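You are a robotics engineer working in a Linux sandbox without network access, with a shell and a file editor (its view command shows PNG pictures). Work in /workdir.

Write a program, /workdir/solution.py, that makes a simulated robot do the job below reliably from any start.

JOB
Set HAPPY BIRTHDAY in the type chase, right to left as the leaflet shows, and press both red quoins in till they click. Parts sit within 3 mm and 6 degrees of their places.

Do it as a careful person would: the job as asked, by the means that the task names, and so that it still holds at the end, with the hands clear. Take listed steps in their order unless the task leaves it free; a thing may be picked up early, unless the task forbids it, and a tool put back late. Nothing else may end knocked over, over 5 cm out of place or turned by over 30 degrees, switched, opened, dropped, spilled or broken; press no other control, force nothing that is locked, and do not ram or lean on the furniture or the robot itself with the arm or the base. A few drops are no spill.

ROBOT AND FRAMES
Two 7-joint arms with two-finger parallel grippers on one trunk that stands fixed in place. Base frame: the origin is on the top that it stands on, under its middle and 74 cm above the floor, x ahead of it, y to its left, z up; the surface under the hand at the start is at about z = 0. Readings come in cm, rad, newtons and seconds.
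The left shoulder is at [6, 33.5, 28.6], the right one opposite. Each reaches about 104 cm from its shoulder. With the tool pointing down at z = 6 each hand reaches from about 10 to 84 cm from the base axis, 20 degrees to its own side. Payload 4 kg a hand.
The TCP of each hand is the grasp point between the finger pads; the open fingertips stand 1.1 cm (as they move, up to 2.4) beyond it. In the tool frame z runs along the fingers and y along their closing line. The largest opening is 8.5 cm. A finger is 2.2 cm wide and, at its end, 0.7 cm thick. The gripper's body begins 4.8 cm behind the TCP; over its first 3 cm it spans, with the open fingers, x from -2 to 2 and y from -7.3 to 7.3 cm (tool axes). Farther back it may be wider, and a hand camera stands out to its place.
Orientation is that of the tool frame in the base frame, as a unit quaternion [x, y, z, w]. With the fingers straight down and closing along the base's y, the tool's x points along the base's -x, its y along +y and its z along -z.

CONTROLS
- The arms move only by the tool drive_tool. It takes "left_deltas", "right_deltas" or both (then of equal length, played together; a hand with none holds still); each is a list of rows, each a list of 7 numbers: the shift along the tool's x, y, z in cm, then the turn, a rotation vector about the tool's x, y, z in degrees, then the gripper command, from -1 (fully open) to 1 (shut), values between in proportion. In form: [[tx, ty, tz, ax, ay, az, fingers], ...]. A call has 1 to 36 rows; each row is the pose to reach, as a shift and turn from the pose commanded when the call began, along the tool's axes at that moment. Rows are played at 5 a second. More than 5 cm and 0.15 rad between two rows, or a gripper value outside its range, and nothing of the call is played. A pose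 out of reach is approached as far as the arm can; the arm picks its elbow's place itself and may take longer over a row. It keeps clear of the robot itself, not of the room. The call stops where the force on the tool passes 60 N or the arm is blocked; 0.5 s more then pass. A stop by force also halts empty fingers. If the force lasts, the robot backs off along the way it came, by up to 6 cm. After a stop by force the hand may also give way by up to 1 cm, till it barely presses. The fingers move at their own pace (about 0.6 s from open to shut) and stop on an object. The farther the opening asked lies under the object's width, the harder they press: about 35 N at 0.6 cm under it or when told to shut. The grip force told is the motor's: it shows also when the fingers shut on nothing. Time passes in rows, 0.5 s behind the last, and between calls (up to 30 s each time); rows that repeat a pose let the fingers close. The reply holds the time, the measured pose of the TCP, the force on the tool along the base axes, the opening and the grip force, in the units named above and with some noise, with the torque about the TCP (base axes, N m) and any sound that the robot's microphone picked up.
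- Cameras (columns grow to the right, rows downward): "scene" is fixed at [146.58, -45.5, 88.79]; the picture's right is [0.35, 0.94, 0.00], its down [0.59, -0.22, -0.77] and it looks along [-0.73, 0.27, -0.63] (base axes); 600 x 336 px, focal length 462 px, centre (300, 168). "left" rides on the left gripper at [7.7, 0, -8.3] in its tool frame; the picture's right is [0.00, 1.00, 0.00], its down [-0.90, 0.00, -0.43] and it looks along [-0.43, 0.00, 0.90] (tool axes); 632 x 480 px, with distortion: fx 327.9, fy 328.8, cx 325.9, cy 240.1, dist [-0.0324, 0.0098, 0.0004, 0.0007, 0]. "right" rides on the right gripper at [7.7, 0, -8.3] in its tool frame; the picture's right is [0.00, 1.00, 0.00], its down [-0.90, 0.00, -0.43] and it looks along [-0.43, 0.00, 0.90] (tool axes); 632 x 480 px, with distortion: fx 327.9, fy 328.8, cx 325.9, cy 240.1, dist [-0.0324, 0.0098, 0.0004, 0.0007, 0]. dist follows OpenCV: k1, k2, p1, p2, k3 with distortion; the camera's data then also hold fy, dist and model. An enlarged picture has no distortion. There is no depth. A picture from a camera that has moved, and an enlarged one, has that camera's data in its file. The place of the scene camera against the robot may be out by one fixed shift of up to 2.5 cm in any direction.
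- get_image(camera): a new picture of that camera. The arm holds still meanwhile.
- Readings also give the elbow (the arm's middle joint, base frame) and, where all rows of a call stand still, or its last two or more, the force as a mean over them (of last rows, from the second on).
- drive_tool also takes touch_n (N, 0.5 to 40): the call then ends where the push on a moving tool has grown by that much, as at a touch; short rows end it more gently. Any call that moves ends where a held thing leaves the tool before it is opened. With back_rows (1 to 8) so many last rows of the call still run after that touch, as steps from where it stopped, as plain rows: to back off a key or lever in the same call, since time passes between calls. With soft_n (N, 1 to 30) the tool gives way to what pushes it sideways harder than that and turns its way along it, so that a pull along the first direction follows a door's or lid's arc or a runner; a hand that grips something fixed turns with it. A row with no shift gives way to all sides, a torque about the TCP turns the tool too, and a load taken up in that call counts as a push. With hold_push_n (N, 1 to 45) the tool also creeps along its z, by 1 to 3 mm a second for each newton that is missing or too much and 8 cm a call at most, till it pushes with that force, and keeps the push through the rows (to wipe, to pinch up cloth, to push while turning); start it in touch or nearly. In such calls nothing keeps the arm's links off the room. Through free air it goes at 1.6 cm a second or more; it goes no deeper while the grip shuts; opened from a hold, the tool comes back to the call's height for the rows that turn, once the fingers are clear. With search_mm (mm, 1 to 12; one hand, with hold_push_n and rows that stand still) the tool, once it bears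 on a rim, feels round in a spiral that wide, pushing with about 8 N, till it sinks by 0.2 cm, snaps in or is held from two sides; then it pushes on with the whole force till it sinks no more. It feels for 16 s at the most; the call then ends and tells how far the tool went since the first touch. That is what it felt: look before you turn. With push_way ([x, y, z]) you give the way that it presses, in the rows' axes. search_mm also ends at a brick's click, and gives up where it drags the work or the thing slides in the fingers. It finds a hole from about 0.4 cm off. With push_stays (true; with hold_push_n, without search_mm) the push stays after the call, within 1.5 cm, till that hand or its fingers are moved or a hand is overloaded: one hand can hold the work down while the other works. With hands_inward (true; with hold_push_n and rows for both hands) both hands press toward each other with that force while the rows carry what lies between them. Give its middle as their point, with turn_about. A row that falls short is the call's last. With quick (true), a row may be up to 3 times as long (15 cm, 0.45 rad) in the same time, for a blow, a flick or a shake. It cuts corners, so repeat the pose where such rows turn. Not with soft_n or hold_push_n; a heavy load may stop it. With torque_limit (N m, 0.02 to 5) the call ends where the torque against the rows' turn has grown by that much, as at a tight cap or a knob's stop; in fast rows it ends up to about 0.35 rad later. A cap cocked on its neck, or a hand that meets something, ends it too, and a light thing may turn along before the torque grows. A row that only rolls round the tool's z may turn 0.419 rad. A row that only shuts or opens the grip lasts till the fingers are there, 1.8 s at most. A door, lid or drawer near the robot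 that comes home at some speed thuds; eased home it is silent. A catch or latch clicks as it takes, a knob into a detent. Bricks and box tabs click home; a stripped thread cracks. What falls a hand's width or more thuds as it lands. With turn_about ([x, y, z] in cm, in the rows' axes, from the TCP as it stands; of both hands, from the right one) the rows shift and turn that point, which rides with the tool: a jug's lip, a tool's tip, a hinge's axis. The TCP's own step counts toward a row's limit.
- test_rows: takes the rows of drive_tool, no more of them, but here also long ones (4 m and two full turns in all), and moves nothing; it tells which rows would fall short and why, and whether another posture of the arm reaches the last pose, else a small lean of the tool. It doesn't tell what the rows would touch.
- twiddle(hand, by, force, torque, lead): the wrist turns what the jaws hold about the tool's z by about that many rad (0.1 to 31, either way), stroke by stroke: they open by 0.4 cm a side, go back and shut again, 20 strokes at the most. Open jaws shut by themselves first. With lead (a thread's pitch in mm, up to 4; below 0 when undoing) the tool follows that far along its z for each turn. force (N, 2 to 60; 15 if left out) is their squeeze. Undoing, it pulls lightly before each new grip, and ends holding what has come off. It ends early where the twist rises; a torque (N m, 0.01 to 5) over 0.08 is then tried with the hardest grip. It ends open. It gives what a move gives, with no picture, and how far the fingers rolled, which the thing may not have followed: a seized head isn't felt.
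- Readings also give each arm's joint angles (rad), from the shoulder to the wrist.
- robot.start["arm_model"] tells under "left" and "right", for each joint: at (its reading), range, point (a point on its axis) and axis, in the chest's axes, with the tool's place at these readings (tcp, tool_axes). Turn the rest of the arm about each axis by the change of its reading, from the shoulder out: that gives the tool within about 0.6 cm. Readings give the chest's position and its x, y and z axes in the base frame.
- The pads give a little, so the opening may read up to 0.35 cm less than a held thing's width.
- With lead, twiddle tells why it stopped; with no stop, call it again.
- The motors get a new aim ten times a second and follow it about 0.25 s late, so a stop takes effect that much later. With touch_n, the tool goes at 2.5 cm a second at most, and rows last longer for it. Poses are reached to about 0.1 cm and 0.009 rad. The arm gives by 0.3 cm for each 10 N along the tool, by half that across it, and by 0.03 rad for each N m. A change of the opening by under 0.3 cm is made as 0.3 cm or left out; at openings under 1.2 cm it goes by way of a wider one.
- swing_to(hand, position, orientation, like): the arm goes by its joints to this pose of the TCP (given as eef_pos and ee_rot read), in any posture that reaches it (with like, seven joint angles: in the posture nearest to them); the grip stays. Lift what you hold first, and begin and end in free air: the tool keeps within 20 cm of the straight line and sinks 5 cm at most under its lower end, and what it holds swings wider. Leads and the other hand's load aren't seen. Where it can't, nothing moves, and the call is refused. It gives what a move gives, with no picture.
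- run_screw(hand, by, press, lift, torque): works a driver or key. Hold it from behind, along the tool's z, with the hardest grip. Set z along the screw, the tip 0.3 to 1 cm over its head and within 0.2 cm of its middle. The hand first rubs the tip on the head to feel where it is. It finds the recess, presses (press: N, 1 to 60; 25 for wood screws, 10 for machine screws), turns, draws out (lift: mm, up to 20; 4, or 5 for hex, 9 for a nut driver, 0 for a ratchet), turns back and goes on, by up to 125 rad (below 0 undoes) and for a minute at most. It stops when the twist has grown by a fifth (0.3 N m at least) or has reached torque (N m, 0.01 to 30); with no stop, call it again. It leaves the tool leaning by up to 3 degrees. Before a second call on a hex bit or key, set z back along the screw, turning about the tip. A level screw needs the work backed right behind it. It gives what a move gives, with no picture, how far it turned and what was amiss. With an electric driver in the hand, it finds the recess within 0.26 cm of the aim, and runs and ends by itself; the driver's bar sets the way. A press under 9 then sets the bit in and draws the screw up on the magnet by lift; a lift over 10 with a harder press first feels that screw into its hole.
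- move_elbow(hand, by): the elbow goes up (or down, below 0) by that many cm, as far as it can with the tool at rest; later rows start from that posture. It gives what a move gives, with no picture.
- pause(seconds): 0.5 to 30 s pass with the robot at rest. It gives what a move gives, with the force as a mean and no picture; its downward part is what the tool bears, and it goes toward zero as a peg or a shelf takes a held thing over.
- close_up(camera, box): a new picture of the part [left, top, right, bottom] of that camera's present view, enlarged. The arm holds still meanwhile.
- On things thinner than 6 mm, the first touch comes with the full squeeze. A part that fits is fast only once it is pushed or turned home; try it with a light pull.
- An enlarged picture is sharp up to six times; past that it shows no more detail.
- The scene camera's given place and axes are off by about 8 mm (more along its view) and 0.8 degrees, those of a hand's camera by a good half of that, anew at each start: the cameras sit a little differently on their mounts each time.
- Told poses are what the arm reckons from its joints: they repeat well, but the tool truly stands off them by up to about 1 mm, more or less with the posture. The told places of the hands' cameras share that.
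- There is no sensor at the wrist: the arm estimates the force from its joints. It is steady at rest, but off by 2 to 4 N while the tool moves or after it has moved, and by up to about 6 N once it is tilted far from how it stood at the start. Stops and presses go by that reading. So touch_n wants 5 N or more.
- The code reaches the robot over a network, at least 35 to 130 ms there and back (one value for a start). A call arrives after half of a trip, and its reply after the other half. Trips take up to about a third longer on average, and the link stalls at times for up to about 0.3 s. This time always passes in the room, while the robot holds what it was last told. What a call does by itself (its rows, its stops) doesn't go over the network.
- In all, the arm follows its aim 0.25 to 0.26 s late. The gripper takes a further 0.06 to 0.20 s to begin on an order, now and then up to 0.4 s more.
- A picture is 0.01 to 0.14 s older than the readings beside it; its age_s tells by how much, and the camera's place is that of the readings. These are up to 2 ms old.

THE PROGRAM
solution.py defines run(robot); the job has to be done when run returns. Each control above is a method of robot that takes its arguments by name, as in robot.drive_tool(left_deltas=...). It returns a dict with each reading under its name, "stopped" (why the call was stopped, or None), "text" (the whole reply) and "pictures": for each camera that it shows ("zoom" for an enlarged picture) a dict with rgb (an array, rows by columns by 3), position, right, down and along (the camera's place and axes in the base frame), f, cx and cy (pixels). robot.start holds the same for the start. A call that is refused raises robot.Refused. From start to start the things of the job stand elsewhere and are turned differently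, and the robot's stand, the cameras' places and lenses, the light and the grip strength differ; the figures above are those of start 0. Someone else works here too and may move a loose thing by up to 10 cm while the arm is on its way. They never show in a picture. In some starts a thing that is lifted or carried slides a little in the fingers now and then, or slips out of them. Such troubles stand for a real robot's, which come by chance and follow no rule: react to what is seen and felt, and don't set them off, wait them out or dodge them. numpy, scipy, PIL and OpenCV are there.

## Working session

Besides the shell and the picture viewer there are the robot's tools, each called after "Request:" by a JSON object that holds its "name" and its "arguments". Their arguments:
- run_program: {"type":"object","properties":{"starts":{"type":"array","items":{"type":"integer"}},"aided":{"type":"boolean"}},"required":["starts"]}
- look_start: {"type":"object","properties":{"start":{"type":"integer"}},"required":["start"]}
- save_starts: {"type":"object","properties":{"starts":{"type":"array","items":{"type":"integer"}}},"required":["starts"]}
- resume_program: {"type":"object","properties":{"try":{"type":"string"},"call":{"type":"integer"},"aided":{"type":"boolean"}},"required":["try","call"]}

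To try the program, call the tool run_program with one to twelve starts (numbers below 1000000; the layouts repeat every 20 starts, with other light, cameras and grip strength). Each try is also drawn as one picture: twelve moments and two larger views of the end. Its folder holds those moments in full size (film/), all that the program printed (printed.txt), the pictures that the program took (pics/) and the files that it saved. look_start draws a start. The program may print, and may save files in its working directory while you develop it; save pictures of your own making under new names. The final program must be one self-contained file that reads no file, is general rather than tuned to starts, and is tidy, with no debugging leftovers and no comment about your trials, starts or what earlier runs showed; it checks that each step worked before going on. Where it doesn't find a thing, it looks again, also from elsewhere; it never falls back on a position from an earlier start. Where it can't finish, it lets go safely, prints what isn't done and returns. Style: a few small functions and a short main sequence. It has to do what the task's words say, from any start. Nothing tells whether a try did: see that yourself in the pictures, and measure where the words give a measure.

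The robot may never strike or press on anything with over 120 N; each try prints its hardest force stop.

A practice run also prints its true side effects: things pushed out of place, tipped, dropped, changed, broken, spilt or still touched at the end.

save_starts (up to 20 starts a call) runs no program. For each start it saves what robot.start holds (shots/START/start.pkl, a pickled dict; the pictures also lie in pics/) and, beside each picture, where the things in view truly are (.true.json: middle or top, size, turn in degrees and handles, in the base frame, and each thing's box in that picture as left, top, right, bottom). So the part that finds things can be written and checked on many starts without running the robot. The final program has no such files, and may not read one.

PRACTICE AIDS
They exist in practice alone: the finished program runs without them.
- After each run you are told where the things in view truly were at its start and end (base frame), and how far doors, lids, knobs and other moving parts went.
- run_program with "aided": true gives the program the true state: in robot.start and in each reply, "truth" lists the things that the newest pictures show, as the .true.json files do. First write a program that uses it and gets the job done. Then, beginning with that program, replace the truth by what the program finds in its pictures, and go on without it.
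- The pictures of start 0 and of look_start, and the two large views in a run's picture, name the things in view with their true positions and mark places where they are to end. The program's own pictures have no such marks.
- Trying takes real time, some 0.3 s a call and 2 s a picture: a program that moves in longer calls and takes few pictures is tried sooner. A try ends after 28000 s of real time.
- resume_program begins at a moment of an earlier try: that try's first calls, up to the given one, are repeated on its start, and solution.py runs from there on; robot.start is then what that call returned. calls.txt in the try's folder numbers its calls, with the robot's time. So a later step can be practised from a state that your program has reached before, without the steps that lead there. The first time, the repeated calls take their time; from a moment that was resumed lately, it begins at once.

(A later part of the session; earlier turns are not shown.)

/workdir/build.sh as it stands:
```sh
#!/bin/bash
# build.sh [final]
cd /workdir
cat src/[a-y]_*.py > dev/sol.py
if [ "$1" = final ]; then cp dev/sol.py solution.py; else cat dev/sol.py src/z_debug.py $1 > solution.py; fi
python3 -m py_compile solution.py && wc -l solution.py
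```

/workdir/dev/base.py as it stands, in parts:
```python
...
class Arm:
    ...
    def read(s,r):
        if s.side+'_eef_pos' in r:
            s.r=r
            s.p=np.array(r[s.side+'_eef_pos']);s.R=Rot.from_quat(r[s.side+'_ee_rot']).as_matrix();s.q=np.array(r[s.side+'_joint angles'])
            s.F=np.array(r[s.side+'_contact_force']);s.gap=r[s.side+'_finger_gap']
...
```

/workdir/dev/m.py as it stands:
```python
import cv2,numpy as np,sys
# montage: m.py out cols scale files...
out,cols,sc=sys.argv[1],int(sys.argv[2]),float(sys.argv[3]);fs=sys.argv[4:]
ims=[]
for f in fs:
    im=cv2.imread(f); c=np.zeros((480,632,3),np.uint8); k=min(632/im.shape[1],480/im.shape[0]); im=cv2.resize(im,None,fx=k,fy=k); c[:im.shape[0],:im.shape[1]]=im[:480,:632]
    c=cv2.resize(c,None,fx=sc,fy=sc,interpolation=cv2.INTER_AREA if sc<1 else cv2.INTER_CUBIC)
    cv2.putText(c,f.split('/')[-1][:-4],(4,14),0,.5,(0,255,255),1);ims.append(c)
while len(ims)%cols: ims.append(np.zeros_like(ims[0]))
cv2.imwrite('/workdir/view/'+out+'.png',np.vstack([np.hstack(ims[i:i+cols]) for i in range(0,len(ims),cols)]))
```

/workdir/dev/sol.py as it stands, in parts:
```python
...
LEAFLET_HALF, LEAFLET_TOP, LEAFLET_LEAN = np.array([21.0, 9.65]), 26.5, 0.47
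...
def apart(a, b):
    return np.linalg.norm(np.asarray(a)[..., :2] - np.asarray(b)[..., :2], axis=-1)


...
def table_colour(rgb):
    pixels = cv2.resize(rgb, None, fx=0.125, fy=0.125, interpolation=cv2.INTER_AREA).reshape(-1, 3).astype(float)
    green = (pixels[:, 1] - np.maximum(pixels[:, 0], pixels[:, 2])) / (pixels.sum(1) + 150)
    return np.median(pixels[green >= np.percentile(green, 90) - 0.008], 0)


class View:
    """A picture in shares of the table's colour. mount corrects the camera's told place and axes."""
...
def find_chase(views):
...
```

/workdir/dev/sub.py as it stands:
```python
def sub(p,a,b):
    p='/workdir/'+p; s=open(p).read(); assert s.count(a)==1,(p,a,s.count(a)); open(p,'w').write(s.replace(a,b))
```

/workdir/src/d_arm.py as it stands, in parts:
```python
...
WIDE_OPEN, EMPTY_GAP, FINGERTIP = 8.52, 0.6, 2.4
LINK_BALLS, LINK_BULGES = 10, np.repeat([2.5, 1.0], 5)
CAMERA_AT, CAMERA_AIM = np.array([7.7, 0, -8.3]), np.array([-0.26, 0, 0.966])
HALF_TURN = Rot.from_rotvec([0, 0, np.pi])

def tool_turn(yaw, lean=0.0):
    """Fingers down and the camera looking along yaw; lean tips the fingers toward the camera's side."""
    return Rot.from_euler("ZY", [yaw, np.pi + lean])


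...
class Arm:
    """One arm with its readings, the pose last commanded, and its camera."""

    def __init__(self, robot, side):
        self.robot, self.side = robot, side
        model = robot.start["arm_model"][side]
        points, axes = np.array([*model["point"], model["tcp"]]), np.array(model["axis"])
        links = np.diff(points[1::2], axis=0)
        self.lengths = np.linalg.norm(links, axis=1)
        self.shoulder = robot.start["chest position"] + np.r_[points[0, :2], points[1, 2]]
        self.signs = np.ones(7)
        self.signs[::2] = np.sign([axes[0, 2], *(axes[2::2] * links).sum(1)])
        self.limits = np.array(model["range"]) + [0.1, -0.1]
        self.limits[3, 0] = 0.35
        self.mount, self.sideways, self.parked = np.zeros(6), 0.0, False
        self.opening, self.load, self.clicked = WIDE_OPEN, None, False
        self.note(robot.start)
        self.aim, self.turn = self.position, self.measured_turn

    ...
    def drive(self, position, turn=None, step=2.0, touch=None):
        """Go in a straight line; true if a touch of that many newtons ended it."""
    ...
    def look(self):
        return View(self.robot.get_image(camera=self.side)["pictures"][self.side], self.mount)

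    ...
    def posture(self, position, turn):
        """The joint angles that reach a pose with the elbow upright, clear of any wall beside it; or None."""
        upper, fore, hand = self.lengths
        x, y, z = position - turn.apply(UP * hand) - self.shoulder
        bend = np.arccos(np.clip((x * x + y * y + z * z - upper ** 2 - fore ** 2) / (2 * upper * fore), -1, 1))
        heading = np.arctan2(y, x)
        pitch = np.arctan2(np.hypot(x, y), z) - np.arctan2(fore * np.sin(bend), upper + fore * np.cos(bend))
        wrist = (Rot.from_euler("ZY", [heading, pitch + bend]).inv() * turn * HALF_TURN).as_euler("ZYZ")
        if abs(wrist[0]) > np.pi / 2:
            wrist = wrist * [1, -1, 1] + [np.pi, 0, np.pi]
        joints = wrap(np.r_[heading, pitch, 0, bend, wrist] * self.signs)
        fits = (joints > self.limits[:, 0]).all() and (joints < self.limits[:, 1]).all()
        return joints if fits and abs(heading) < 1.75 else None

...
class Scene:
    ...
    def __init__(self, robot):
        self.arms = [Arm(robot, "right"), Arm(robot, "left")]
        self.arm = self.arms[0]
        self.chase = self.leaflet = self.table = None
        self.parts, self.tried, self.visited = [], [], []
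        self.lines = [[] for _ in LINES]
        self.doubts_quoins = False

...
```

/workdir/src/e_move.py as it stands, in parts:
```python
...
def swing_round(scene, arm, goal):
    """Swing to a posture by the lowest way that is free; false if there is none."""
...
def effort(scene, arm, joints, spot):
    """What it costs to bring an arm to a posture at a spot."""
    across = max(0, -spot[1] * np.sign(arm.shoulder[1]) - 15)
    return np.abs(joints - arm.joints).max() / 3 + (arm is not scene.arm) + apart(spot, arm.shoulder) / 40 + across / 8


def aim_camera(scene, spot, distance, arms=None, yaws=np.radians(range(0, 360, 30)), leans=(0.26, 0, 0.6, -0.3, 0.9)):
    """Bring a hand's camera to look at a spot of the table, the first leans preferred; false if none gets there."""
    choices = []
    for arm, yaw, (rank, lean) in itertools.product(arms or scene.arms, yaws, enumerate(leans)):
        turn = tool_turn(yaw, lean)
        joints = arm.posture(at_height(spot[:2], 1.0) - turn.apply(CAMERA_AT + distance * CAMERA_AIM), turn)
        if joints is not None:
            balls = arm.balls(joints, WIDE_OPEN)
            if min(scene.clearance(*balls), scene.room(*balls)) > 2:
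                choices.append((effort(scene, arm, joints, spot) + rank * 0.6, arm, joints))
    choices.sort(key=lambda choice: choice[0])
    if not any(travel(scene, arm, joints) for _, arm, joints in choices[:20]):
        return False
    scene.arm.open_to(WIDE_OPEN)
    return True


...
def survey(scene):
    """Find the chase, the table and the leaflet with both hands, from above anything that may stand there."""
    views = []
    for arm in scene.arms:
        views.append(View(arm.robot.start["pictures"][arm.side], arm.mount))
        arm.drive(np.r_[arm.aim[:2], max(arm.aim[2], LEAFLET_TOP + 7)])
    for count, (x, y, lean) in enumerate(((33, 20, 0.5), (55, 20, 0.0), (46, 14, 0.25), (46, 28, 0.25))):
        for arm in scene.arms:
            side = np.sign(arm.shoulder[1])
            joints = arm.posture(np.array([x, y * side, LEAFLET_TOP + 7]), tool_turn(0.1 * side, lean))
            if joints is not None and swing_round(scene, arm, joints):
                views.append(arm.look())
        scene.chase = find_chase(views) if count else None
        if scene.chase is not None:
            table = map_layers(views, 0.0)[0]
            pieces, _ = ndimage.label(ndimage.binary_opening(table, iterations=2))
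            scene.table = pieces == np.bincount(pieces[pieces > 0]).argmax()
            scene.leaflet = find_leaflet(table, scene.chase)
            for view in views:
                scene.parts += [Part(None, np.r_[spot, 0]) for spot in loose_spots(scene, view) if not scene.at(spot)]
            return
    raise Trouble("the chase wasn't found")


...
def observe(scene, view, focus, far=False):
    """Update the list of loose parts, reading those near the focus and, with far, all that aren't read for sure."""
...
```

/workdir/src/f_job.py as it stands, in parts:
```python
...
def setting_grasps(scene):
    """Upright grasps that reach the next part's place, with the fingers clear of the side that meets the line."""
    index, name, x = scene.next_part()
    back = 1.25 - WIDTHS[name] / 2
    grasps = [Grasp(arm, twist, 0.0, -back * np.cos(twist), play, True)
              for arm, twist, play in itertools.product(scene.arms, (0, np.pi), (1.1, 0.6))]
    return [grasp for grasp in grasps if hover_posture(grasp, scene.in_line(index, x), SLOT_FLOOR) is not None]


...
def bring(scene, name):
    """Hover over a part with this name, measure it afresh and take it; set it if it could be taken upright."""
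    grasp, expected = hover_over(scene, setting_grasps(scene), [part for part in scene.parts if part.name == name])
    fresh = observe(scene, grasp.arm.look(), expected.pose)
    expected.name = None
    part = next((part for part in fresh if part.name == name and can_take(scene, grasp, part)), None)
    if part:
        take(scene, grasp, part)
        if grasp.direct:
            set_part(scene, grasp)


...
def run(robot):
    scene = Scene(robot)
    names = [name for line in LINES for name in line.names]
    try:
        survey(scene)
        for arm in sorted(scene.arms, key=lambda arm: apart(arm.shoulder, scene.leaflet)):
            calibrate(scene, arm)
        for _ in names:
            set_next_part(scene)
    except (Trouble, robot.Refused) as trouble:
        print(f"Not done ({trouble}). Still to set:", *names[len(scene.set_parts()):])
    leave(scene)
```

```bash
cd /workdir && cat src/c_find.py; cat src/z_debug.py; cat dev/feas.py; cat dev/st.py; cat dev/lg; ls runs 2>/dev/null | tail -5; ls
```

```text
def warm_spots(view):
    """Middles of block-sized things of wood or red that have table round them."""
    step = 0.25
    xy = grid(view.eye, min(75, 2.5 * view.eye[2]), step)
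    colours = view.sample(xy, HEIGHT / 2)
    warm = (ndimage.gaussian_filter(warmth(colours), 0.6) > 0.14).astype(np.uint8)
    warm = cv2.morphologyEx(warm, cv2.MORPH_CLOSE, np.ones((4, 4), np.uint8))
    mass = ndimage.gaussian_filter(warm.astype(float), 0.8 / step)
    ring = np.abs(apart(grid(np.zeros(2), 4, step), [0, 0]) - 3.3) < 0.4
    bare = cv2.filter2D(is_table(colours).astype(np.float32), -1, ring / ring.sum())
    peaks = (mass == ndimage.maximum_filter(mass, 11)) & (mass > 0.25) & (bare > 0.35)
    return [spot for spot in xy[peaks] if view.shows(spot, HEIGHT / 2, margin=2.0)]


def shows_bare_table(view, part):
    return is_table(view.sample(grid(part.pose, 0.4, 0.2), part.base + HEIGHT / 2)).all()


def hides(view, xy, z, part):
    """Which points of the plane at height z a part covers in the view."""
    top, foot = (to_local(part.pose, view.along_rays(xy, z, part.base + up)) for up in (HEIGHT + RELIEF, 0))
    return box_outline(top, foot, part.half) < 0.15


def footprint(view, chase, outline):
    """The thing whose outline is seen at the height of the chase's top. One that has sunk into a slot spans it."""
    centre, sides, angle = cv2.minAreaRect(np.float32(outline))
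    local = to_local(chase, np.array(centre))
    base = CHASE_TOP * (outside(local, CHASE_HALF) < 0)
    if slot_distance(local) < 0:
        middle = to_world(chase, np.array([local[0], np.sign(local[1]) * LINES[0].y]))
        length = np.ptp(to_local(chase, outline)[:, 0])
        return Part(None, np.r_[middle, chase[2]], base, half=np.array([length / 2, 1.8]))
    middle = view.along_rays(np.array(centre), CHASE_TOP, base + HEIGHT / 2)
    return Part(None, np.r_[middle, np.radians(angle)], base, half=np.array(sides) / 2)


def unknown_things(view, chase, middle, known):
    """The block-sized things of wood or red near a place, leaving out the known parts."""
    xy = grid(middle, 14, 0.08)
    colours = ndimage.gaussian_filter(view.sample(xy, CHASE_TOP), (0, 1, 1))
    in_slot = slot_distance(to_local(chase, xy)) < 0.2
    mask = (warmth(colours) > 0.3) | (warmth(colours) > 0.16) & (~in_slot | (colours[0] > 0.85))
    for part in known:
        mask &= ~hides(view, xy, CHASE_TOP, part)
    for operation in (cv2.MORPH_CLOSE, cv2.MORPH_OPEN):
        mask = cv2.morphologyEx(np.uint8(mask), operation, cv2.getStructuringElement(cv2.MORPH_ELLIPSE, (9, 9)))
    contours = cv2.findContours(mask, cv2.RETR_EXTERNAL, cv2.CHAIN_APPROX_NONE)[0]
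    outlines = [xy[contour[:, 0, 1], contour[:, 0, 0]] for contour in contours]
    things = [footprint(view, chase, outline) for outline in outlines if cv2.contourArea(np.float32(outline)) > 1.2]
    return [thing for thing in things if thing.half.max() < 3.5]


def darkest_on_side(view, part, twist):
    """How bright and warm the darkest tenth of one side of a lying block is."""
    out, wide = np.roll(part.half, round(twist / QUARTER))
    across, z = np.meshgrid(np.linspace(-0.6, 0.6, 25) * wide, np.linspace(0.4, 1.4, 21))
    xy = to_world(part.pose + [0, 0, twist], np.stack([np.full_like(across, out - 0.1), across], -1))
    colours = ndimage.gaussian_filter(view.sample(xy, z), (0, 1, 1))
    return np.percentile(colours[0] + warmth(colours), 10)


def quoin_attitude(views, pose):
    """How a quoin lies, judged by the way its tapered foot shapes its outlines in the views."""
    half, ways, xy = SIZES[QUOIN] / 2, spin(np.radians(range(0, 360, 10)))[0], grid(pose, 3.2, 0.04)
    corners = [(x * (half[0] - inset), y * (half[1] - inset), z) for x in (-1, 1) for y in (-1, 1)
               for inset, z in ((0.08, 1), (0, 0.92), (0, -0.5), (CHAMFER, -1))]
    outlines = []
    for view in views:
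        red, green, _ = view.sample(xy, half[2])
        pieces, _ = ndimage.label(ndimage.binary_opening(red > 1.4 * green, iterations=3))
        outlines.append((xy[pieces == pieces[len(xy) // 2, len(xy) // 2]] @ ways).max(0))

    def errors(pose, turn):
        points = turn.apply(corners)
        ground, z = to_world(pose, points[:, :2]), points[:, 2:] - points[:, 2].min()
        misses = np.array([(view.along_rays(ground, z, half[2]) @ ways).max(0) for view in views]) - outlines
        misses -= 0.85 * misses @ np.linalg.pinv(ways) @ ways
        return (misses - misses.mean()).ravel()

    fits = [(least_squares(errors, pose, args=(turn,), max_nfev=6), turn) for turn in Rot.create_group("O")]
    fit, turn = min(fits, key=lambda pair: pair[0].cost)
    return Rot.from_euler("z", fit.x[2]) * turn


# ---------------------------------------------------------------- finding the chase and the leaflet

MAP_STEP = 0.5
MAP = grid(np.array([50.0, 0.0]), 68, MAP_STEP)


def map_layers(views, z):
    """Where any of the views shows table, and where wood, in the plane at height z."""
    samples = [view.sample(MAP, z) for view in views]
    return np.float32([np.any([is_table(colours) for colours in samples], 0),
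                       np.any([warmth(colours) > 0.12 for colours in samples], 0)])


def best_place(layers, stencil, size, yaws):
    """The score and the pose at which a stencil of weights agrees best with the map's layers."""
    found = []
    for yaw in yaws:
        weights = stencil(grid(np.zeros(2), size, MAP_STEP) @ spin(yaw))
        scores = sum(cv2.filter2D(layer, -1, np.float32(weight), borderType=cv2.BORDER_CONSTANT)
                     for layer, weight in zip(layers, weights))
        found.append((scores.max(), np.r_[MAP.reshape(-1, 2)[scores.argmax()], yaw]))
    return max(found, key=lambda place: place[0])


def share(mask):
    return mask / mask.sum()


def slot_distance(local):
    return np.min([outside(local - [0, line.y], (line.length / 2, SLOT_WIDTH / 2)) for line in LINES], 0)


def find_chase(views):
    def stencil(local):
        rim, slots = outside(local, CHASE_HALF), slot_distance(local) < 0
        return share((rim > 0) & (rim < 2)) - share(rim < 0), share(slots) - share((rim < 0) & ~slots)

    score, pose = best_place(map_layers(views, CHASE_TOP), stencil, 16, np.radians(range(0, 360, 4)))
    return pose if score > 1.0 else None


def find_leaflet(table, chase):
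    """The pose of the leaflet's foot, with its y pointing away from the chase."""
    def stencil(local):
        rim = outside(local, LEAFLET_HALF)
        front = local[..., 1] < -LEAFLET_HALF[1]
        beside = (local[..., 1] < 0) & ~front
        edge = (rim > 0) & (rim < 3)
        return [share(edge & front) + 0.7 * share(edge & beside) - 2 * share(rim < 0) - share((rim < 0) & (rim > -2))]

    return best_place([table], stencil, 28, chase[2] + np.radians(range(-60, 61, 2)))[1]


def chase_edges(ends):
    """Points on the edges of the plate and of its slots' empty parts, with normals that point off the plate."""
    points, normals = [], []
    frames = [(0.0, CHASE_HALF, 1, np.inf)]
    frames += [(line.y, np.array([line.length, SLOT_WIDTH]) / 2, -1, end) for line, end in zip(LINES, ends)]
    for (y, half, facing, end), axis, side in itertools.product(frames, (0, 1), (-1, 1)):
        across, along = np.eye(2)[axis], np.eye(2)[1 - axis]
        for step in np.arange(0.5 - half[1 - axis], half[1 - axis] - 0.45, 0.25):
            point = side * half * across + step * along + [0, y]
            if end > half[0] - 0.5 or point[0] < end - 1.5:
                points.append(point)
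                normals.append(facing * side * across)
    return np.array(points), np.array(normals)


def trace_edges(view, pose, points, normals, reach):
    """The edge points that the view shows, their normals, and the camera's rays to where each is seen."""
    ticks = np.arange(-reach - 0.2, reach + 0.2, 0.02)
    xy = to_world(pose, points[:, None] + ticks[:, None] * normals[:, None])
    _, green, blue = view.sample(xy, CHASE_TOP)
    grey = blue - green
    drop = -ndimage.gaussian_filter1d(grey, 3 + 4 * reach, axis=1, order=1)
    rows, at = np.arange(len(points)), drop[:, 10:-10].argmax(1) + 10
    before, after = (ndimage.uniform_filter1d(grey, 7, axis=1)[rows, at + shift] for shift in (-7, 7))
    good = (before > 0.07) & (before - after > 0.06) & view.shows(xy[:, [0, -1]], CHASE_TOP).all(1)
    rays = (at_height(xy[rows, at], CHASE_TOP) - view.eye) @ view.axes
    return points[good], normals[good], rays[good]


def edge_errors(view, pose, points, normals, rays):
    rays = rays @ view.axes.T
    seen = view.eye[:2] + rays[:, :2] * (CHASE_TOP - view.eye[2]) / rays[:, 2:]
    return ((to_local(pose, seen) - points) * normals).sum(1)


def fit_chase(views, pose, ends, mount=None):
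    """Fit the chase's pose to its edges and, if one is given, the camera's mount too. None if they don't match."""
    edges = chase_edges(ends)
    prior = np.r_[[1e-3] * 3, [0.1] * 3, [8.0] * 3]
    values = np.r_[pose, [] if mount is None else mount]

    def errors(values, traces):
        if mount is not None:
            for view in views:
                view.remount(values[3:])
        misses = [edge_errors(view, values[:3], *trace) for view, trace in zip(views, traces)]
        return np.concatenate(misses + [(values - np.r_[pose, np.zeros(6)][:len(values)]) * prior[:len(values)] / 10])

    for reach in (0.6, 0.25, 0.15) if mount is None else (1.3, 0.6, 0.25, 0.15):
        traces = [trace_edges(view, values[:3], *edges, reach) for view in views]
        values = least_squares(errors, values, args=(traces,), loss="cauchy", f_scale=reach / 5, x_scale="jac").x
    matched = np.abs(errors(values, traces)[:-len(values)]) < 0.06
    normals = np.concatenate([trace[1] for trace in traces])[matched]
    at_ends, at_sides = np.abs(normals).sum(0) / len(views)
    if at_ends < 6:
        values[:2] = to_world(pose, to_local(pose, values[:2]) * [0, 1])
    return values if at_sides > 50 else None



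# ======================================================== DEBUG HARNESS (not in the final program)
import time as _time, pickle as _pickle, traceback as _tb
np.set_printoptions(precision=2, suppress=True, linewidth=200)
_S = {"n": 0, "clock": 0, "t0": _time.time(), "truth": [], "f": None, "lowers": 0}
def _log(*a, show=False):
    if _S["f"] is None: _S["f"] = open("log.txt", "w")
    line = f"[{_S['n']:4d} {_S['clock']:6.1f} {_time.time()-_S['t0']:5.0f}] " + " ".join(str(x).replace('np.float64', '') for x in a)
    _S["f"].write(line + "\n"); _S["f"].flush()
    if show: print(line[:200])
class _Cap(Exception): pass
class _Robot:
    def __init__(s, r): s.r = r; s.start = r.start; s.Refused = r.Refused
    def __getattr__(s, k):
        def call(**kw):
            _S["n"] += 1
            if _time.time() - _S["t0"] > _S.get("cap", 1500) or _S["n"] > 3000: raise _Cap()
            try: rep = getattr(s.r, k)(**kw)
            except s.r.Refused as e: _log("  REFUSED", k, kw.get("hand"), np.array(kw.get("position", 0)), str(e)[:200]); raise
            _S["clock"] = rep.get("clock", _S["clock"])
            if rep.get("truth") and k == "get_image":
                _S["truth"] = rep["truth"]
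                for t in _things():
                    if "leaf" in t["name"] or " e block" in t["name"] or " n block" in t["name"] or "chase" in t["name"]:
                        old = _S.setdefault(t["name"], t["centre"])
                        if apart(old, t["centre"]) > 0.15: _log("MOVED", t["name"], old, t["centre"], show=True); _S[t["name"]] = t["centre"]
            ex = [l[:220] for l in rep["text"].split("\n") if not l.startswith(("left", "right", "chest", "clock", "hardest")) and "changed by as much" not in l and "every row is in reach" not in l]
            if ex and k not in ("get_image", "close_up"): _log("  TEXT", k, ex)
            return rep
        return call
def _short(x):
    if isinstance(x, Part): return f"{x.name}{np.r_[x.pose[:2], np.degrees(wrap(x.pose[2]))]}b{x.base}m{x.misfit:.2f}"
    if isinstance(x, Arm): return x.side
    if isinstance(x, Grasp): return f"G({x.arm.side} tw{np.degrees(x.twist):.0f} ln{np.degrees(x.lean):.0f} sh{x.shift:.2f} pl{x.play} {'direct' if x.direct else 'fetch'})"
    if isinstance(x, (Scene, View)): return ""
    if isinstance(x, (tuple, list)): return "(" + " ".join(map(_short, x[:20])) + ")"
    if isinstance(x, float): return f"{x:.2f}"
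    return str(x)
def _trace(name, after=None, args=True):
    if name not in globals(): return
    f = globals()[name]
    def g(*a, **k):
        if args: _log(">", name, *map(_short, a))
        r = f(*a, **k)
        if after: _log("<", name, _short(r), after(*a))
        return r
    globals()[name] = g
_drive, _swing = Arm.drive, Arm.swing
def _d(s, position, turn=None, step=2.0, touch=None):
    try:
        r = "?"; r = _drive(s, position, turn, step, touch); return r
    finally: _log("    drive", s.side[0], position, "at", s.position - position, "F", s.force, "gap", s.gap, "TOUCH" if r is True else "", f"t{touch}" if touch else "")
def _s(s, joints):
    try: return _swing(s, joints)
    finally: _log("    swing", s.side[0], s.aim, "err", s.position - s.aim, "q", s.joints, "gap", s.gap, "F", s.force)
Arm.drive, Arm.swing = _d, _s
def _things():
    t = _S["truth"]; return t["things"] if isinstance(t, dict) else t
def _near(p, r):
    return [(t["name"].replace("wooden letter ", ""), t["centre"], t["yaw"], t["tilt"]) for t in _things() if apart(t["centre"], p) < r]
def _held(sc):
    arm = sc.arm
    if not _S["truth"] or not arm.load: return ""
    g, p = arm.load
    t = [t for t in _things() if t["centre"][2] > 4.5 and "leaf" not in t["name"]]
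    if not t: return "HELD? none"
    d = np.array(t[0]["centre"]) - arm.position
    d = np.r_[to_local(np.r_[0, 0, yaw_of(arm.turn)], d[:2]) + [g.shift, 0], d[2] + 2.39 + .13 * (p.name == QUOIN)]
    return f"HELD {p.name} off {d} yaw {t[0]['yaw']} tilt {t[0]['tilt']}"
_trace("survey", lambda sc: f"chase {sc.chase} leaflet {sc.leaflet} table {MAP[sc.table].min(0)} {MAP[sc.table].max(0)} " + " ".join(str(p.pose[:2]) for p in sc.parts))
_trace("calibrate", lambda sc, arm: f"{sc.chase} {arm.mount[:3]} {np.degrees(arm.mount[3:])}")
_trace("measure_chase", lambda sc, v: f"{sc.chase[:2]} {np.degrees(sc.chase[2]):.2f} {_held(sc)}", False)
_trace("hover_over", lambda *a: "", False)
_trace("lower_into_slot", lambda sc, g, i, x, *a: f"asked {x:.2f} sideways {g.arm.sideways:.2f}", False)
_trace("set_part", lambda sc, *a: f"ends {np.array(sc.ends())}")
for _n in ("put_down", "press_quoin", "bring", "aim_camera", "seek", "recover", "take_stray", "fish_out", "take", "leave"): _trace(_n)
_trace("read_block", lambda *a: "", False)
def _side(view, part, twist):
    out, wide = np.roll(part.half, round(twist / QUARTER))
    across, z = np.meshgrid(np.linspace(-0.6, 0.6, 25) * wide, np.linspace(0.4, 1.4, 21))
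    xy = to_world(part.pose + [0, 0, twist], np.stack([np.full_like(across, out - 0.1), across], -1))
    r, g, b = ndimage.gaussian_filter(view.sample(xy, z), (0, 1, 1))
    return f"tw {np.degrees(twist):.0f} 2r-b {np.percentile(2 * r - b, 10):.2f} r-b {np.percentile(r - b, 10):.2f} ratio {np.percentile(r, 10) / np.percentile(r, 90):.2f}"
_trace("darkest_on_side", _side, False)
_qa = quoin_attitude
def quoin_attitude(views, pose):
    r = _qa(views, pose); _log("ATTITUDE", len(views), r.apply(UP), _near(pose, 3) if _S["truth"] else ""); return r
_trace("look_down", lambda sc, spot: " ".join(_short(p) + str(2 * p.half) for p in sc.parts if not is_sure(p)) + f" TRUE {_near(spot, 4) if _S['truth'] else ''}", False)
_fit = fit_block
def fit_block(*a, **k):
    r = _fit(*a, **k)
    if k.get("top_only"): _log("  verify", _short(r), r.pose - a[2])
    return r
def _trouble(s, *a):
    Exception.__init__(s, *a)
    sc = _S.get("scene"); _log("TROUBLE", *a, sc.arm.position if sc else "", show="purpose" not in str(a))
    if sc:
        robots = [arm.robot for arm in sc.arms]
        for arm in sc.arms: arm.robot = None
        state = dict(sc.__dict__, arms=[dict(arm.__dict__, load=None) for arm in sc.arms], arm=sc.arms.index(sc.arm), parts=[p.__dict__ for p in sc.parts])
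        _pickle.dump(state, open(f"state{_S['n']}.pkl", "wb"))
        for arm, r in zip(sc.arms, robots): arm.robot = r
    if sc and _S["truth"] and "slip" in str(a):
        sc.arm.robot.pause(seconds=1.0); sc.arm.robot.get_image(camera="scene"); _log("  TRUTH", [t for t in _near(sc.arm.position, 99) if t[3] > 3 or 2.1 < t[1][2] < 9 or apart(t[1], sc.arm.position) < 5])
Trouble.__init__ = _trouble
_init = Scene.__init__
def _i(s, robot): _init(s, robot); _S["scene"] = s
Scene.__init__ = _i
_run = run
def run(robot):
    try: _run(_Robot(robot))
    except _Cap: _log("CAP", show=True)
    except Exception: _log(_tb.format_exc()); raise
    _log("END", [len(l) for l in _S["scene"].lines], show=True)
exec(open('/workdir/dev/lay.py').read())
def fake_swing(arm,joints):
    arm.joints=joints; arm.parked=False; return True
Arm.swing=fake_swing; Arm.open_to=lambda s,o:None
def reset(sc):
    for arm in sc.arms:
        side=np.sign(arm.shoulder[1]); arm.joints=arm.posture(np.array([38,28*side,44]),tool_turn(0.4*side)); arm.parked=True; arm.gap=3.5
    sc.tried=[]
def test(sc,spot,yaw,rng):
    reset(sc); part=Part("H",np.r_[spot,yaw]); sc.parts=[part]
    try:
        g,_=hover_over(sc,setting_grasps(sc),[part]); c='.' if g.direct else 'f'
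        if not is_clear(sc,g,part): c='t'
    except Trouble: c='X'
    reset(sc)
    if not aim_camera(sc,spot,26): c={'X':'#'}.get(c,'c')
    return c
for n in map(int,sys.argv[1:]):
    sc=scene_of(n); rng=np.random.default_rng(n); print('layout',n,sc.chase,sc.leaflet)
    B=abs(np.sin(sc.chase[2]))>.5
    xs=range(56,2,-3) if B else range(104,4,-3); ys=range(51,-55,-3) if B else range(39,-40,-3)
    for x in xs:
        row=''
        for y in ys:
            p=np.array([x,y],float); l=to_local(sc.chase,p)
            if outside(l,CHASE_HALF)<1.2: c='='
            elif outside(to_local(sc.leaflet,p),LEAFLET_HALF)<1.5: c='L'
            elif min(apart(p,a.shoulder) for a in sc.arms)<8.5 or apart(p,[0,0])<9: c='O'
            elif np.linalg.norm(l/[50,32])>1: c=' '
            else: c=test(sc,p,rng.uniform(-3.14,3.14),rng)
            row+=c+' '
        print(f'{x:4d} {row}',flush=True)
    print('    ',ys[0],'...',ys[-1])
import pickle,time,sys,json,glob
exec(open('/workdir/dev/sol.py').read())
np.set_printoptions(precision=2,suppress=True,linewidth=160)
def load(path):
    j=json.load(open(path+'.json')); j={k:(np.array(v) if isinstance(v,list) else v) for k,v in j.items()}
    j['rgb']=cv2.imread(path+'.png')[...,::-1].copy()
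    return j
def state(path):
    d=pickle.load(open(path,'rb')); sc=Scene.__new__(Scene); sc.__dict__.update(d)
    sc.arms=[]
    for a in d['arms']:
        arm=Arm.__new__(Arm); arm.__dict__.update(a); sc.arms.append(arm)
    sc.arm=sc.arms[d['arm']]; sc.parts=[Part(**p) for p in d['parts']]
    return sc
#!/bin/bash
# lg RUN [all]: filtered log
f=$(ls /workdir/runs/$1*/log.txt /workdir/runs/$1*/*/log.txt 2>/dev/null | head -1)
if [ -n "$2" ]; then cut -c1-220 $f; else grep -v "  drive \|  swing \|read_block" $f | cut -c1-220; fi
039_start140
039_start141
039_start159
039_start8
040_start14
__pycache__
build.sh
dev
old
pics
runs
shots
solution.py
src
start0
view
```

```bash
cd /workdir && cp -r src old/src_039 && python3 - <<'E'
exec(open('dev/sub.py').read())
sub('src/d_arm.py', '''        if abs(wrist[0]) > np.pi / 2:
            wrist = wrist * [1, -1, 1] + [np.pi, 0, np.pi]
''', '')
sub('src/d_arm.py', '''        self.limits[3, 0] = 0.35
''', '''        self.limits[[3, 5], 0] = LEAST_BEND
''')
sub('src/d_arm.py', '''LINK_BALLS, LINK_BULGES''', '''LEAST_BEND = 0.35  # An arm with a straight elbow or wrist doesn't keep to its way.
LINK_BALLS, LINK_BULGES''')
E
./build.sh && nproc && (for n in 0 4 13 19; do (time python3 dev/feas.py $n) > /tmp/feas_new_$n.txt 2>&1 & done; wait); cat /tmp/feas_new_0.txt /tmp/feas_new_4.txt
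```

```text
1424 solution.py
2
layout 0 [54.5 -6.   0. ] [55.5  25.5   0.07]
 104                             X X X                     
 101                         X X X X f f f                 
  98                     t t X f f f f f f f f             
  95                   f f f f f f f f f f f f f           
  92                 f f f f f f f f f f f f f f f         
  89                 f f f f f f f f f f f f f f f         
  86               f f f f f f f f f f f f f f f f f       
  83               f f f f f f f f f f f f f f f f f       
  80             X t f f f f f f f f f f f f f f f f f     
  77   L L L L L L L f f f f f f f f f f f f f . . . .     
  74   L L L L L L L f . f f f f f f f . . . . . . . .     
  71   L L L L L L L f . . . f f f . . . . . . . . . . .   
  68   L L L L L L L f . . . . . . f . . . . . . . . . .   
  65   L L L L L L L L . . . . = = = = = . . . . . . . .   
  62   L L L L L L L L . . . . = = = = = . . . . . . . .   
  59   L L L L L L L L . . . . = = = = = . . . . . . . .   
  56   L L L L L L L L . . . . = = = = = . . . . . . . .   
  53   L L L L L L L L . . . . = = = = = . . . . . . . .   
  50   L L L L L L L L . . . . = = = = = . . . . . . . .   
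  47   L L L L L L L L . . . . = = = = = . . . . . . . .   
  44     L L L L L L L . . . . = = = = = . . . . . . . .   
  41     L L L L L L L f . . . . . . . . . . . . . . . .   
  38     L L L L L L L . . . . . . . . . . . . f f f f f   
  35     L L L L L L L . . . . . . . . . . f f f f f f     
  32             X t f . . . . . . . . . . f f f f f f     
  29             f f . . . . . . . . . . . f f f f f f     
  26               f . . . . . . . . . . . f f f f f       
  23               f . . . . . . . . . . . f f f f f       
  20                 . . . . . . . . . . . f f f f         
  17                 . . . . . . . . . . . f f f f         
  14     O             . . . . . . . . . . f f f     O     
  11 O O O O O           . . . . . . . . . f f   O O O O O 
   8 O O O O O               O O O . . . .       O O O O O 
   5 O O O O O             O O O O O .           O O O O O 
     39 ... -39

real	6m45.860s
user	3m28.282s
sys	0m0.098s
layout 4 [ 28.5  -10.5    4.75] [60.   -5.    4.68]
  56                         L L L L L L L L L L L L L L L f f f             
  53                       t L L L L L L L L L L L L L L L f f f f f         
  50                   . . f L L L L L L L L L L L L L L L f f f f f f f     
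  47                 . . f . . . . . . . . . . . . f f f f f f f f f f f f   
  44               . . . . . . . . . . . . . . . . f f f f f f f f f f f f f 
  41             . . . . . . . . . . . . . . . . . f f f f f f f f f f f f f 
  38           f f f f f . . . . . . . . . . . . . f f f f f f f f f f f f f 
  35           f f f f f f f . . . . f = = = = = = = = f f f f f f f f f f f 
  32           f f f f f f f f f . . f = = = = = = = = f f f f f f f f f f f 
  29         f f f f f f f f f f f . f = = = = = = = = f f f f f f f f f f f 
  26         f f f f f f f f f f f . . = = = = = = = = f f f f f f f f f f f 
  23         f f f f f f f f f f f f . = = = = = = = = f f f f f f f f f f f 
  20           f f f f f f f f f f f f . . f f f . f f f f f f f f f f f f f 
  17           f f f f f f f f f f f f . . . . . . f f f f f f f f f f f f f 
  14             O f f f f f f f f f f . . . . . . f f f f f O f f f f f f f 
  11         O O O O O f f f f f f f f f . . . . . f f f O O O O O f f f f   
   8         O O O O O f f f f f f f O O O . . . . f f f O O O O O f f       
   5         O O O O O f f f f f f O O O O O . . . f f f O O O O O f         
     51 ... -54

real	6m40.094s
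user	3m21.922s
sys	0m0.100s
```

```bash
cd /workdir && cat /tmp/feas_new_13.txt | head -24; ls shots | wc -l; python3 - <<'E'
import glob,cv2,numpy as np,os
exec(open('dev/sol.py').read())
rows=[]
fs=glob.glob('shots/*/pics/*left.png')+glob.glob('shots/*/pics/*right.png')
print(len(fs), fs[:2])
for f in fs:
    rgb=cv2.imread(f)[...,::-1]
    rows.append(((rgb.max(-1)>=252).mean(), np.median(rgb.max(-1)), table_colour(rgb.copy()), f))
rows.sort(key=lambda r:-r[0])
for r in rows[:12]: print(r)
E
ls runs | grep 202; ls runs/030_start202/pics | head
```

```text
layout 13 [29.   -5.    4.75] [61.   -2.    4.57]
  56                     L L L L L L L L L L L L L L L L f . .               
  53                   . f L L L L L L L L L L L L L L f f . . . .           
  50               . . . . . . . f . f f L L L L L L L f f . . . . .         
  47             . . . . . . . . . . . . . . . f f f f f . . . . . . .       
  44           . . . . . . . . . . . . . . . . . . . f . . . . . . . . .     
  41         . . . . . . . . . . . . . . . . . . . . . . . . . . . . . . .   
  38       f f f f f f f . . . . . . . . . . . . . . . f f f f f f f . . .   
  35       f f f f f f f f f . . . = = = = = = = = f f f f f f f f f f f . . 
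  32       f f f f f f f f f . . . = = = = = = = = f f f f f f f f f f f f . 
  29       f f f f f f f f f . . . = = = = = = = = f f f f f f f f f f f f f 
  26       f f f f f f f f f . . . = = = = = = = = f f f f f f f f f f f f f 
  23       f f f f f f f f f . . . = = = = = = = = f f f f f f f f f f f f   
  20       f f f f f f f f f . . . . f f f . . . . f f f f f f f f f f f f   
  17         f f f f f f f f . . . . . . . . . . . f f f f f f f f f f f     
  14         f f O f f f f f . . . . . . . . . . . f f f f f O f f f f f     
  11         O O O O O f f f . . . . . . . . . . . f f f O O O O O f f       
   8         O O O O O f f f . . . . O O O . . . . f f f O O O O O           
   5         O O O O O f f f . . . O O O O O . . . f f f O O O O O           
     51 ... -54

real	6m8.682s
user	3m2.345s
sys	0m0.115s
120
240 ['shots/1096/pics/000_left.png', 'shots/3/pics/000_left.png']
(np.float64(0.4373945147679325), np.float64(247.0), array([221., 240., 206.]), 'shots/1004/pics/000_left.png')
(np.float64(0.1834223364978903), np.float64(216.0), array([198., 220., 194.]), 'shots/1072/pics/000_left.png')
(np.float64(0.11123747362869198), np.float64(206.0), array([202., 222., 196.]), 'shots/1057/pics/000_left.png')
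(np.float64(0.08162249472573839), np.float64(205.0), array([195., 210., 175.]), 'shots/1085/pics/000_right.png')
(np.float64(0.06220661919831224), np.float64(207.0), array([186., 212., 188.]), 'shots/1009/pics/000_left.png')
(np.float64(0.045816851265822786), np.float64(220.0), array([197., 223., 202.]), 'shots/1098/pics/000_right.png')
(np.float64(0.04383900316455696), np.float64(200.0), array([188., 209., 178.]), 'shots/1/pics/000_left.png')
(np.float64(0.0418809335443038), np.float64(198.0), array([180., 200., 172.]), 'shots/1048/pics/000_right.png')
(np.float64(0.040137130801687765), np.float64(197.0), array([195., 204., 182.]), 'shots/1076/pics/000_right.png')
(np.float64(0.03958333333333333), np.float64(190.0), array([175., 194., 164.]), 'shots/1020/pics/000_left.png')
(np.float64(0.03502439345991561), np.float64(210.0), array([195., 212., 173.]), 'shots/1040/pics/000_right.png')
(np.float64(0.03147085970464135), np.float64(190.0), array([175., 195., 171.]), 'shots/1002/pics/000_left.png')
030_start202
000_left.json
000_left.png
000_right.json
000_right.png
000_scene.json
000_scene.png
006_right.json
006_right.png
008_left.json
008_left.png
```

```bash
cd /workdir && python3 - <<'E'
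import glob,cv2,numpy as np,os
exec(open('dev/sol.py').read())
for f in sorted(glob.glob('runs/030_start202/pics/*left.png'))+['runs/030_start202/pics/000_right.png']:
    rgb=cv2.imread(f)[...,::-1]
    print((rgb.max(-1)>=252).mean(), (rgb.min(-1)>=252).mean(), np.median(rgb.max(-1)), table_colour(rgb.copy()), f)
E
python3 dev/m.py w202 2 1 runs/030_start202/pics/000_left.png runs/030_start202/pics/008_left.png runs/030_start202/pics/000_right.png shots/1004/pics/000_left.png
```

```text
0.7954146888185654 0.7333366297468354 255.0 [254. 254. 254.] runs/030_start202/pics/000_left.png
0.8156085179324895 0.76881263185654 255.0 [254. 254. 254.] runs/030_start202/pics/008_left.png
0.7700092299578059 0.720404799578059 255.0 [254. 254. 254.] runs/030_start202/pics/013_left.png
0.7988693301687764 0.7469079641350211 255.0 [254. 254. 254.] runs/030_start202/pics/018_left.png
0.8131460970464135 0.7631922468354431 255.0 [254. 254. 254.] runs/030_start202/pics/023_left.png
0.0 0.0 181.0 [163. 184. 166.] runs/030_start202/pics/000_right.png
```

View /workdir/view/w202.png

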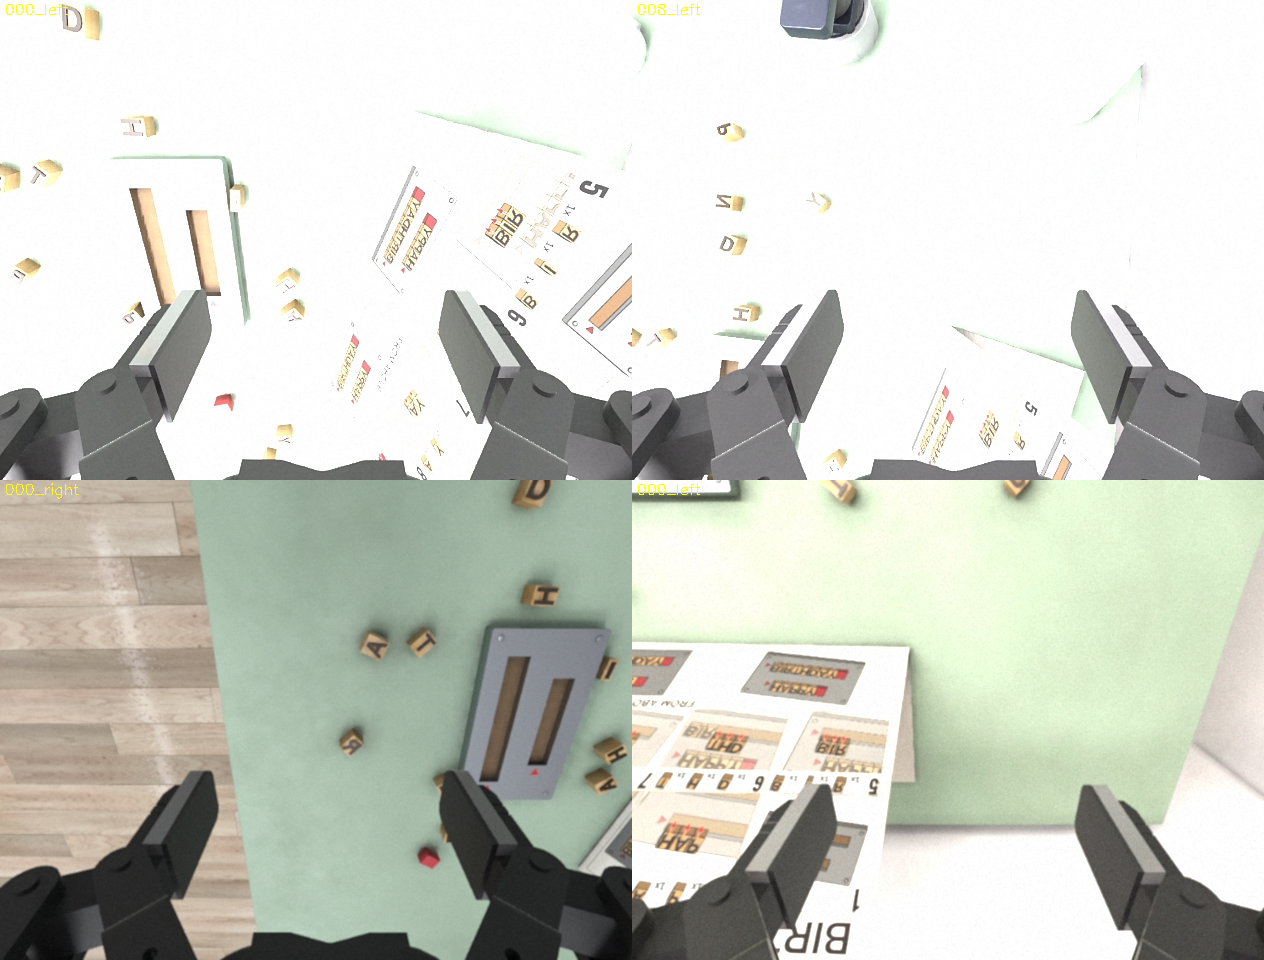

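```bash
cd /workdir && python3 - <<'E'
exec(open('dev/sub.py').read())
sub('src/d_arm.py', '''        self.mount, self.sideways, self.parked = np.zeros(6), 0.0, False
''', '''        self.mount, self.sideways, self.parked = np.zeros(6), 0.0, False
        self.first_view = View(robot.start["pictures"][side], self.mount)
        self.blind = self.first_view.white.max() > WASHED_OUT
''')
sub('src/d_arm.py', '''HALF_TURN = Rot''', '''WASHED_OUT = 250
HALF_TURN = Rot''')
sub('src/d_arm.py', '''    """One arm with its readings, the pose last commanded, and its camera."""''',
'''    """One arm with its readings, the pose last commanded, and its camera. If that is blind, the arm only fetches."""''')
sub('src/d_arm.py', '''        self.arm = self.arms[0]
''', '''        self.seeing = [arm for arm in self.arms if not arm.blind]
        self.arm = self.arms[0]
''')
sub('src/e_move.py', '''    return np.abs(joints - arm.joints).max() / 3 + (arm is not scene.arm) + apart(spot, arm.shoulder) / 40 + across / 8
''', '''    change = np.abs(joints - arm.joints).max() / 3 + (arm is not scene.arm)
    return change + apart(spot, arm.shoulder) / 40 + across / 8 + 10 * arm.blind
''')
sub('src/e_move.py', 'itertools.product(arms or scene.arms, yaws', 'itertools.product(arms or scene.seeing, yaws')
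sub('src/e_move.py', '''    """Find the chase, the table and the leaflet with both hands, from above anything that may stand there."""
    views = []
    for arm in scene.arms:
        views.append(View(arm.robot.start["pictures"][arm.side], arm.mount))
        arm.drive(np.r_[arm.aim[:2], max(arm.aim[2], LEAFLET_TOP + 7)])
    for count, (x, y, lean) in enumerate(((33, 20, 0.5), (55, 20, 0.0), (46, 14, 0.25), (46, 28, 0.25))):
        for arm in scene.arms:
            side = np.sign(arm.shoulder[1])
            joints = arm.posture(np.array([x, y * side, LEAFLET_TOP + 7]), tool_turn(0.1 * side, lean))
            if joints is not None and swing_round(scene, arm, joints):
                views.append(arm.look())
        scene.chase = find_chase(views) if count else None
''', '''    """Find the chase, the table and the leaflet from above anything that may stand there.

    Each hand looks over its own side, and over the other's too if that one is blind.
    """
    views = [arm.first_view for arm in scene.seeing]
    yaws = [0.1] if scene.seeing == scene.arms else [0.1, -1.0]
    for arm in scene.arms:
        arm.drive(np.r_[arm.aim[:2], max(arm.aim[2], LEAFLET_TOP + 7)])
    for count, (x, y, lean) in enumerate(((33, 20, 0.5), (55, 20, 0.0), (46, 14, 0.25), (46, 28, 0.25))):
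        for arm, yaw in itertools.product(scene.seeing, yaws):
            side = np.sign(arm.shoulder[1])
            joints = arm.posture(np.array([x, y * side, LEAFLET_TOP + 7]), tool_turn(yaw * side, lean))
            if joints is not None and swing_round(scene, arm, joints):
                views.append(arm.look())
        scene.chase = find_chase(views) if count and views else None
''')
sub('src/f_job.py', 'itertools.product(scene.arms, (0, np.pi), (1.1, 0.6))]', 'itertools.product(scene.seeing, (0, np.pi), (1.1, 0.6))]')
sub('src/f_job.py', '''    fresh = observe(scene, grasp.arm.look(), expected.pose)
    expected.name = None
''', '''    fresh = [replace(expected)] if grasp.arm.blind else observe(scene, grasp.arm.look(), expected.pose)
    expected.name = None
''')
sub('src/f_job.py', 'for arm in sorted(scene.arms, key', 'for arm in sorted(scene.seeing, key')
E
grep -n "scene.parts = \[other" src/f_job.py; grep -n "scene.arm.look\|arm.look()" src/*.py
```

```text
109:    scene.parts = [other for other in scene.parts if other is not part]
src/e_move.py:93:                views.append(arm.look())
src/e_move.py:113:                views.append(arm.look())
src/e_move.py:211:    view = scene.arm.look()
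src/f_job.py:174:            views[twist] = scene.arm.look()
src/f_job.py:325:    if not measure_chase(scene, arm.look()):
src/f_job.py:331:    pose = seen_in_slot(arm.look(), Part(name, scene.in_line(index, x)))
src/f_job.py:342:    fresh = [replace(expected)] if grasp.arm.blind else observe(scene, grasp.arm.look(), expected.pose)
```

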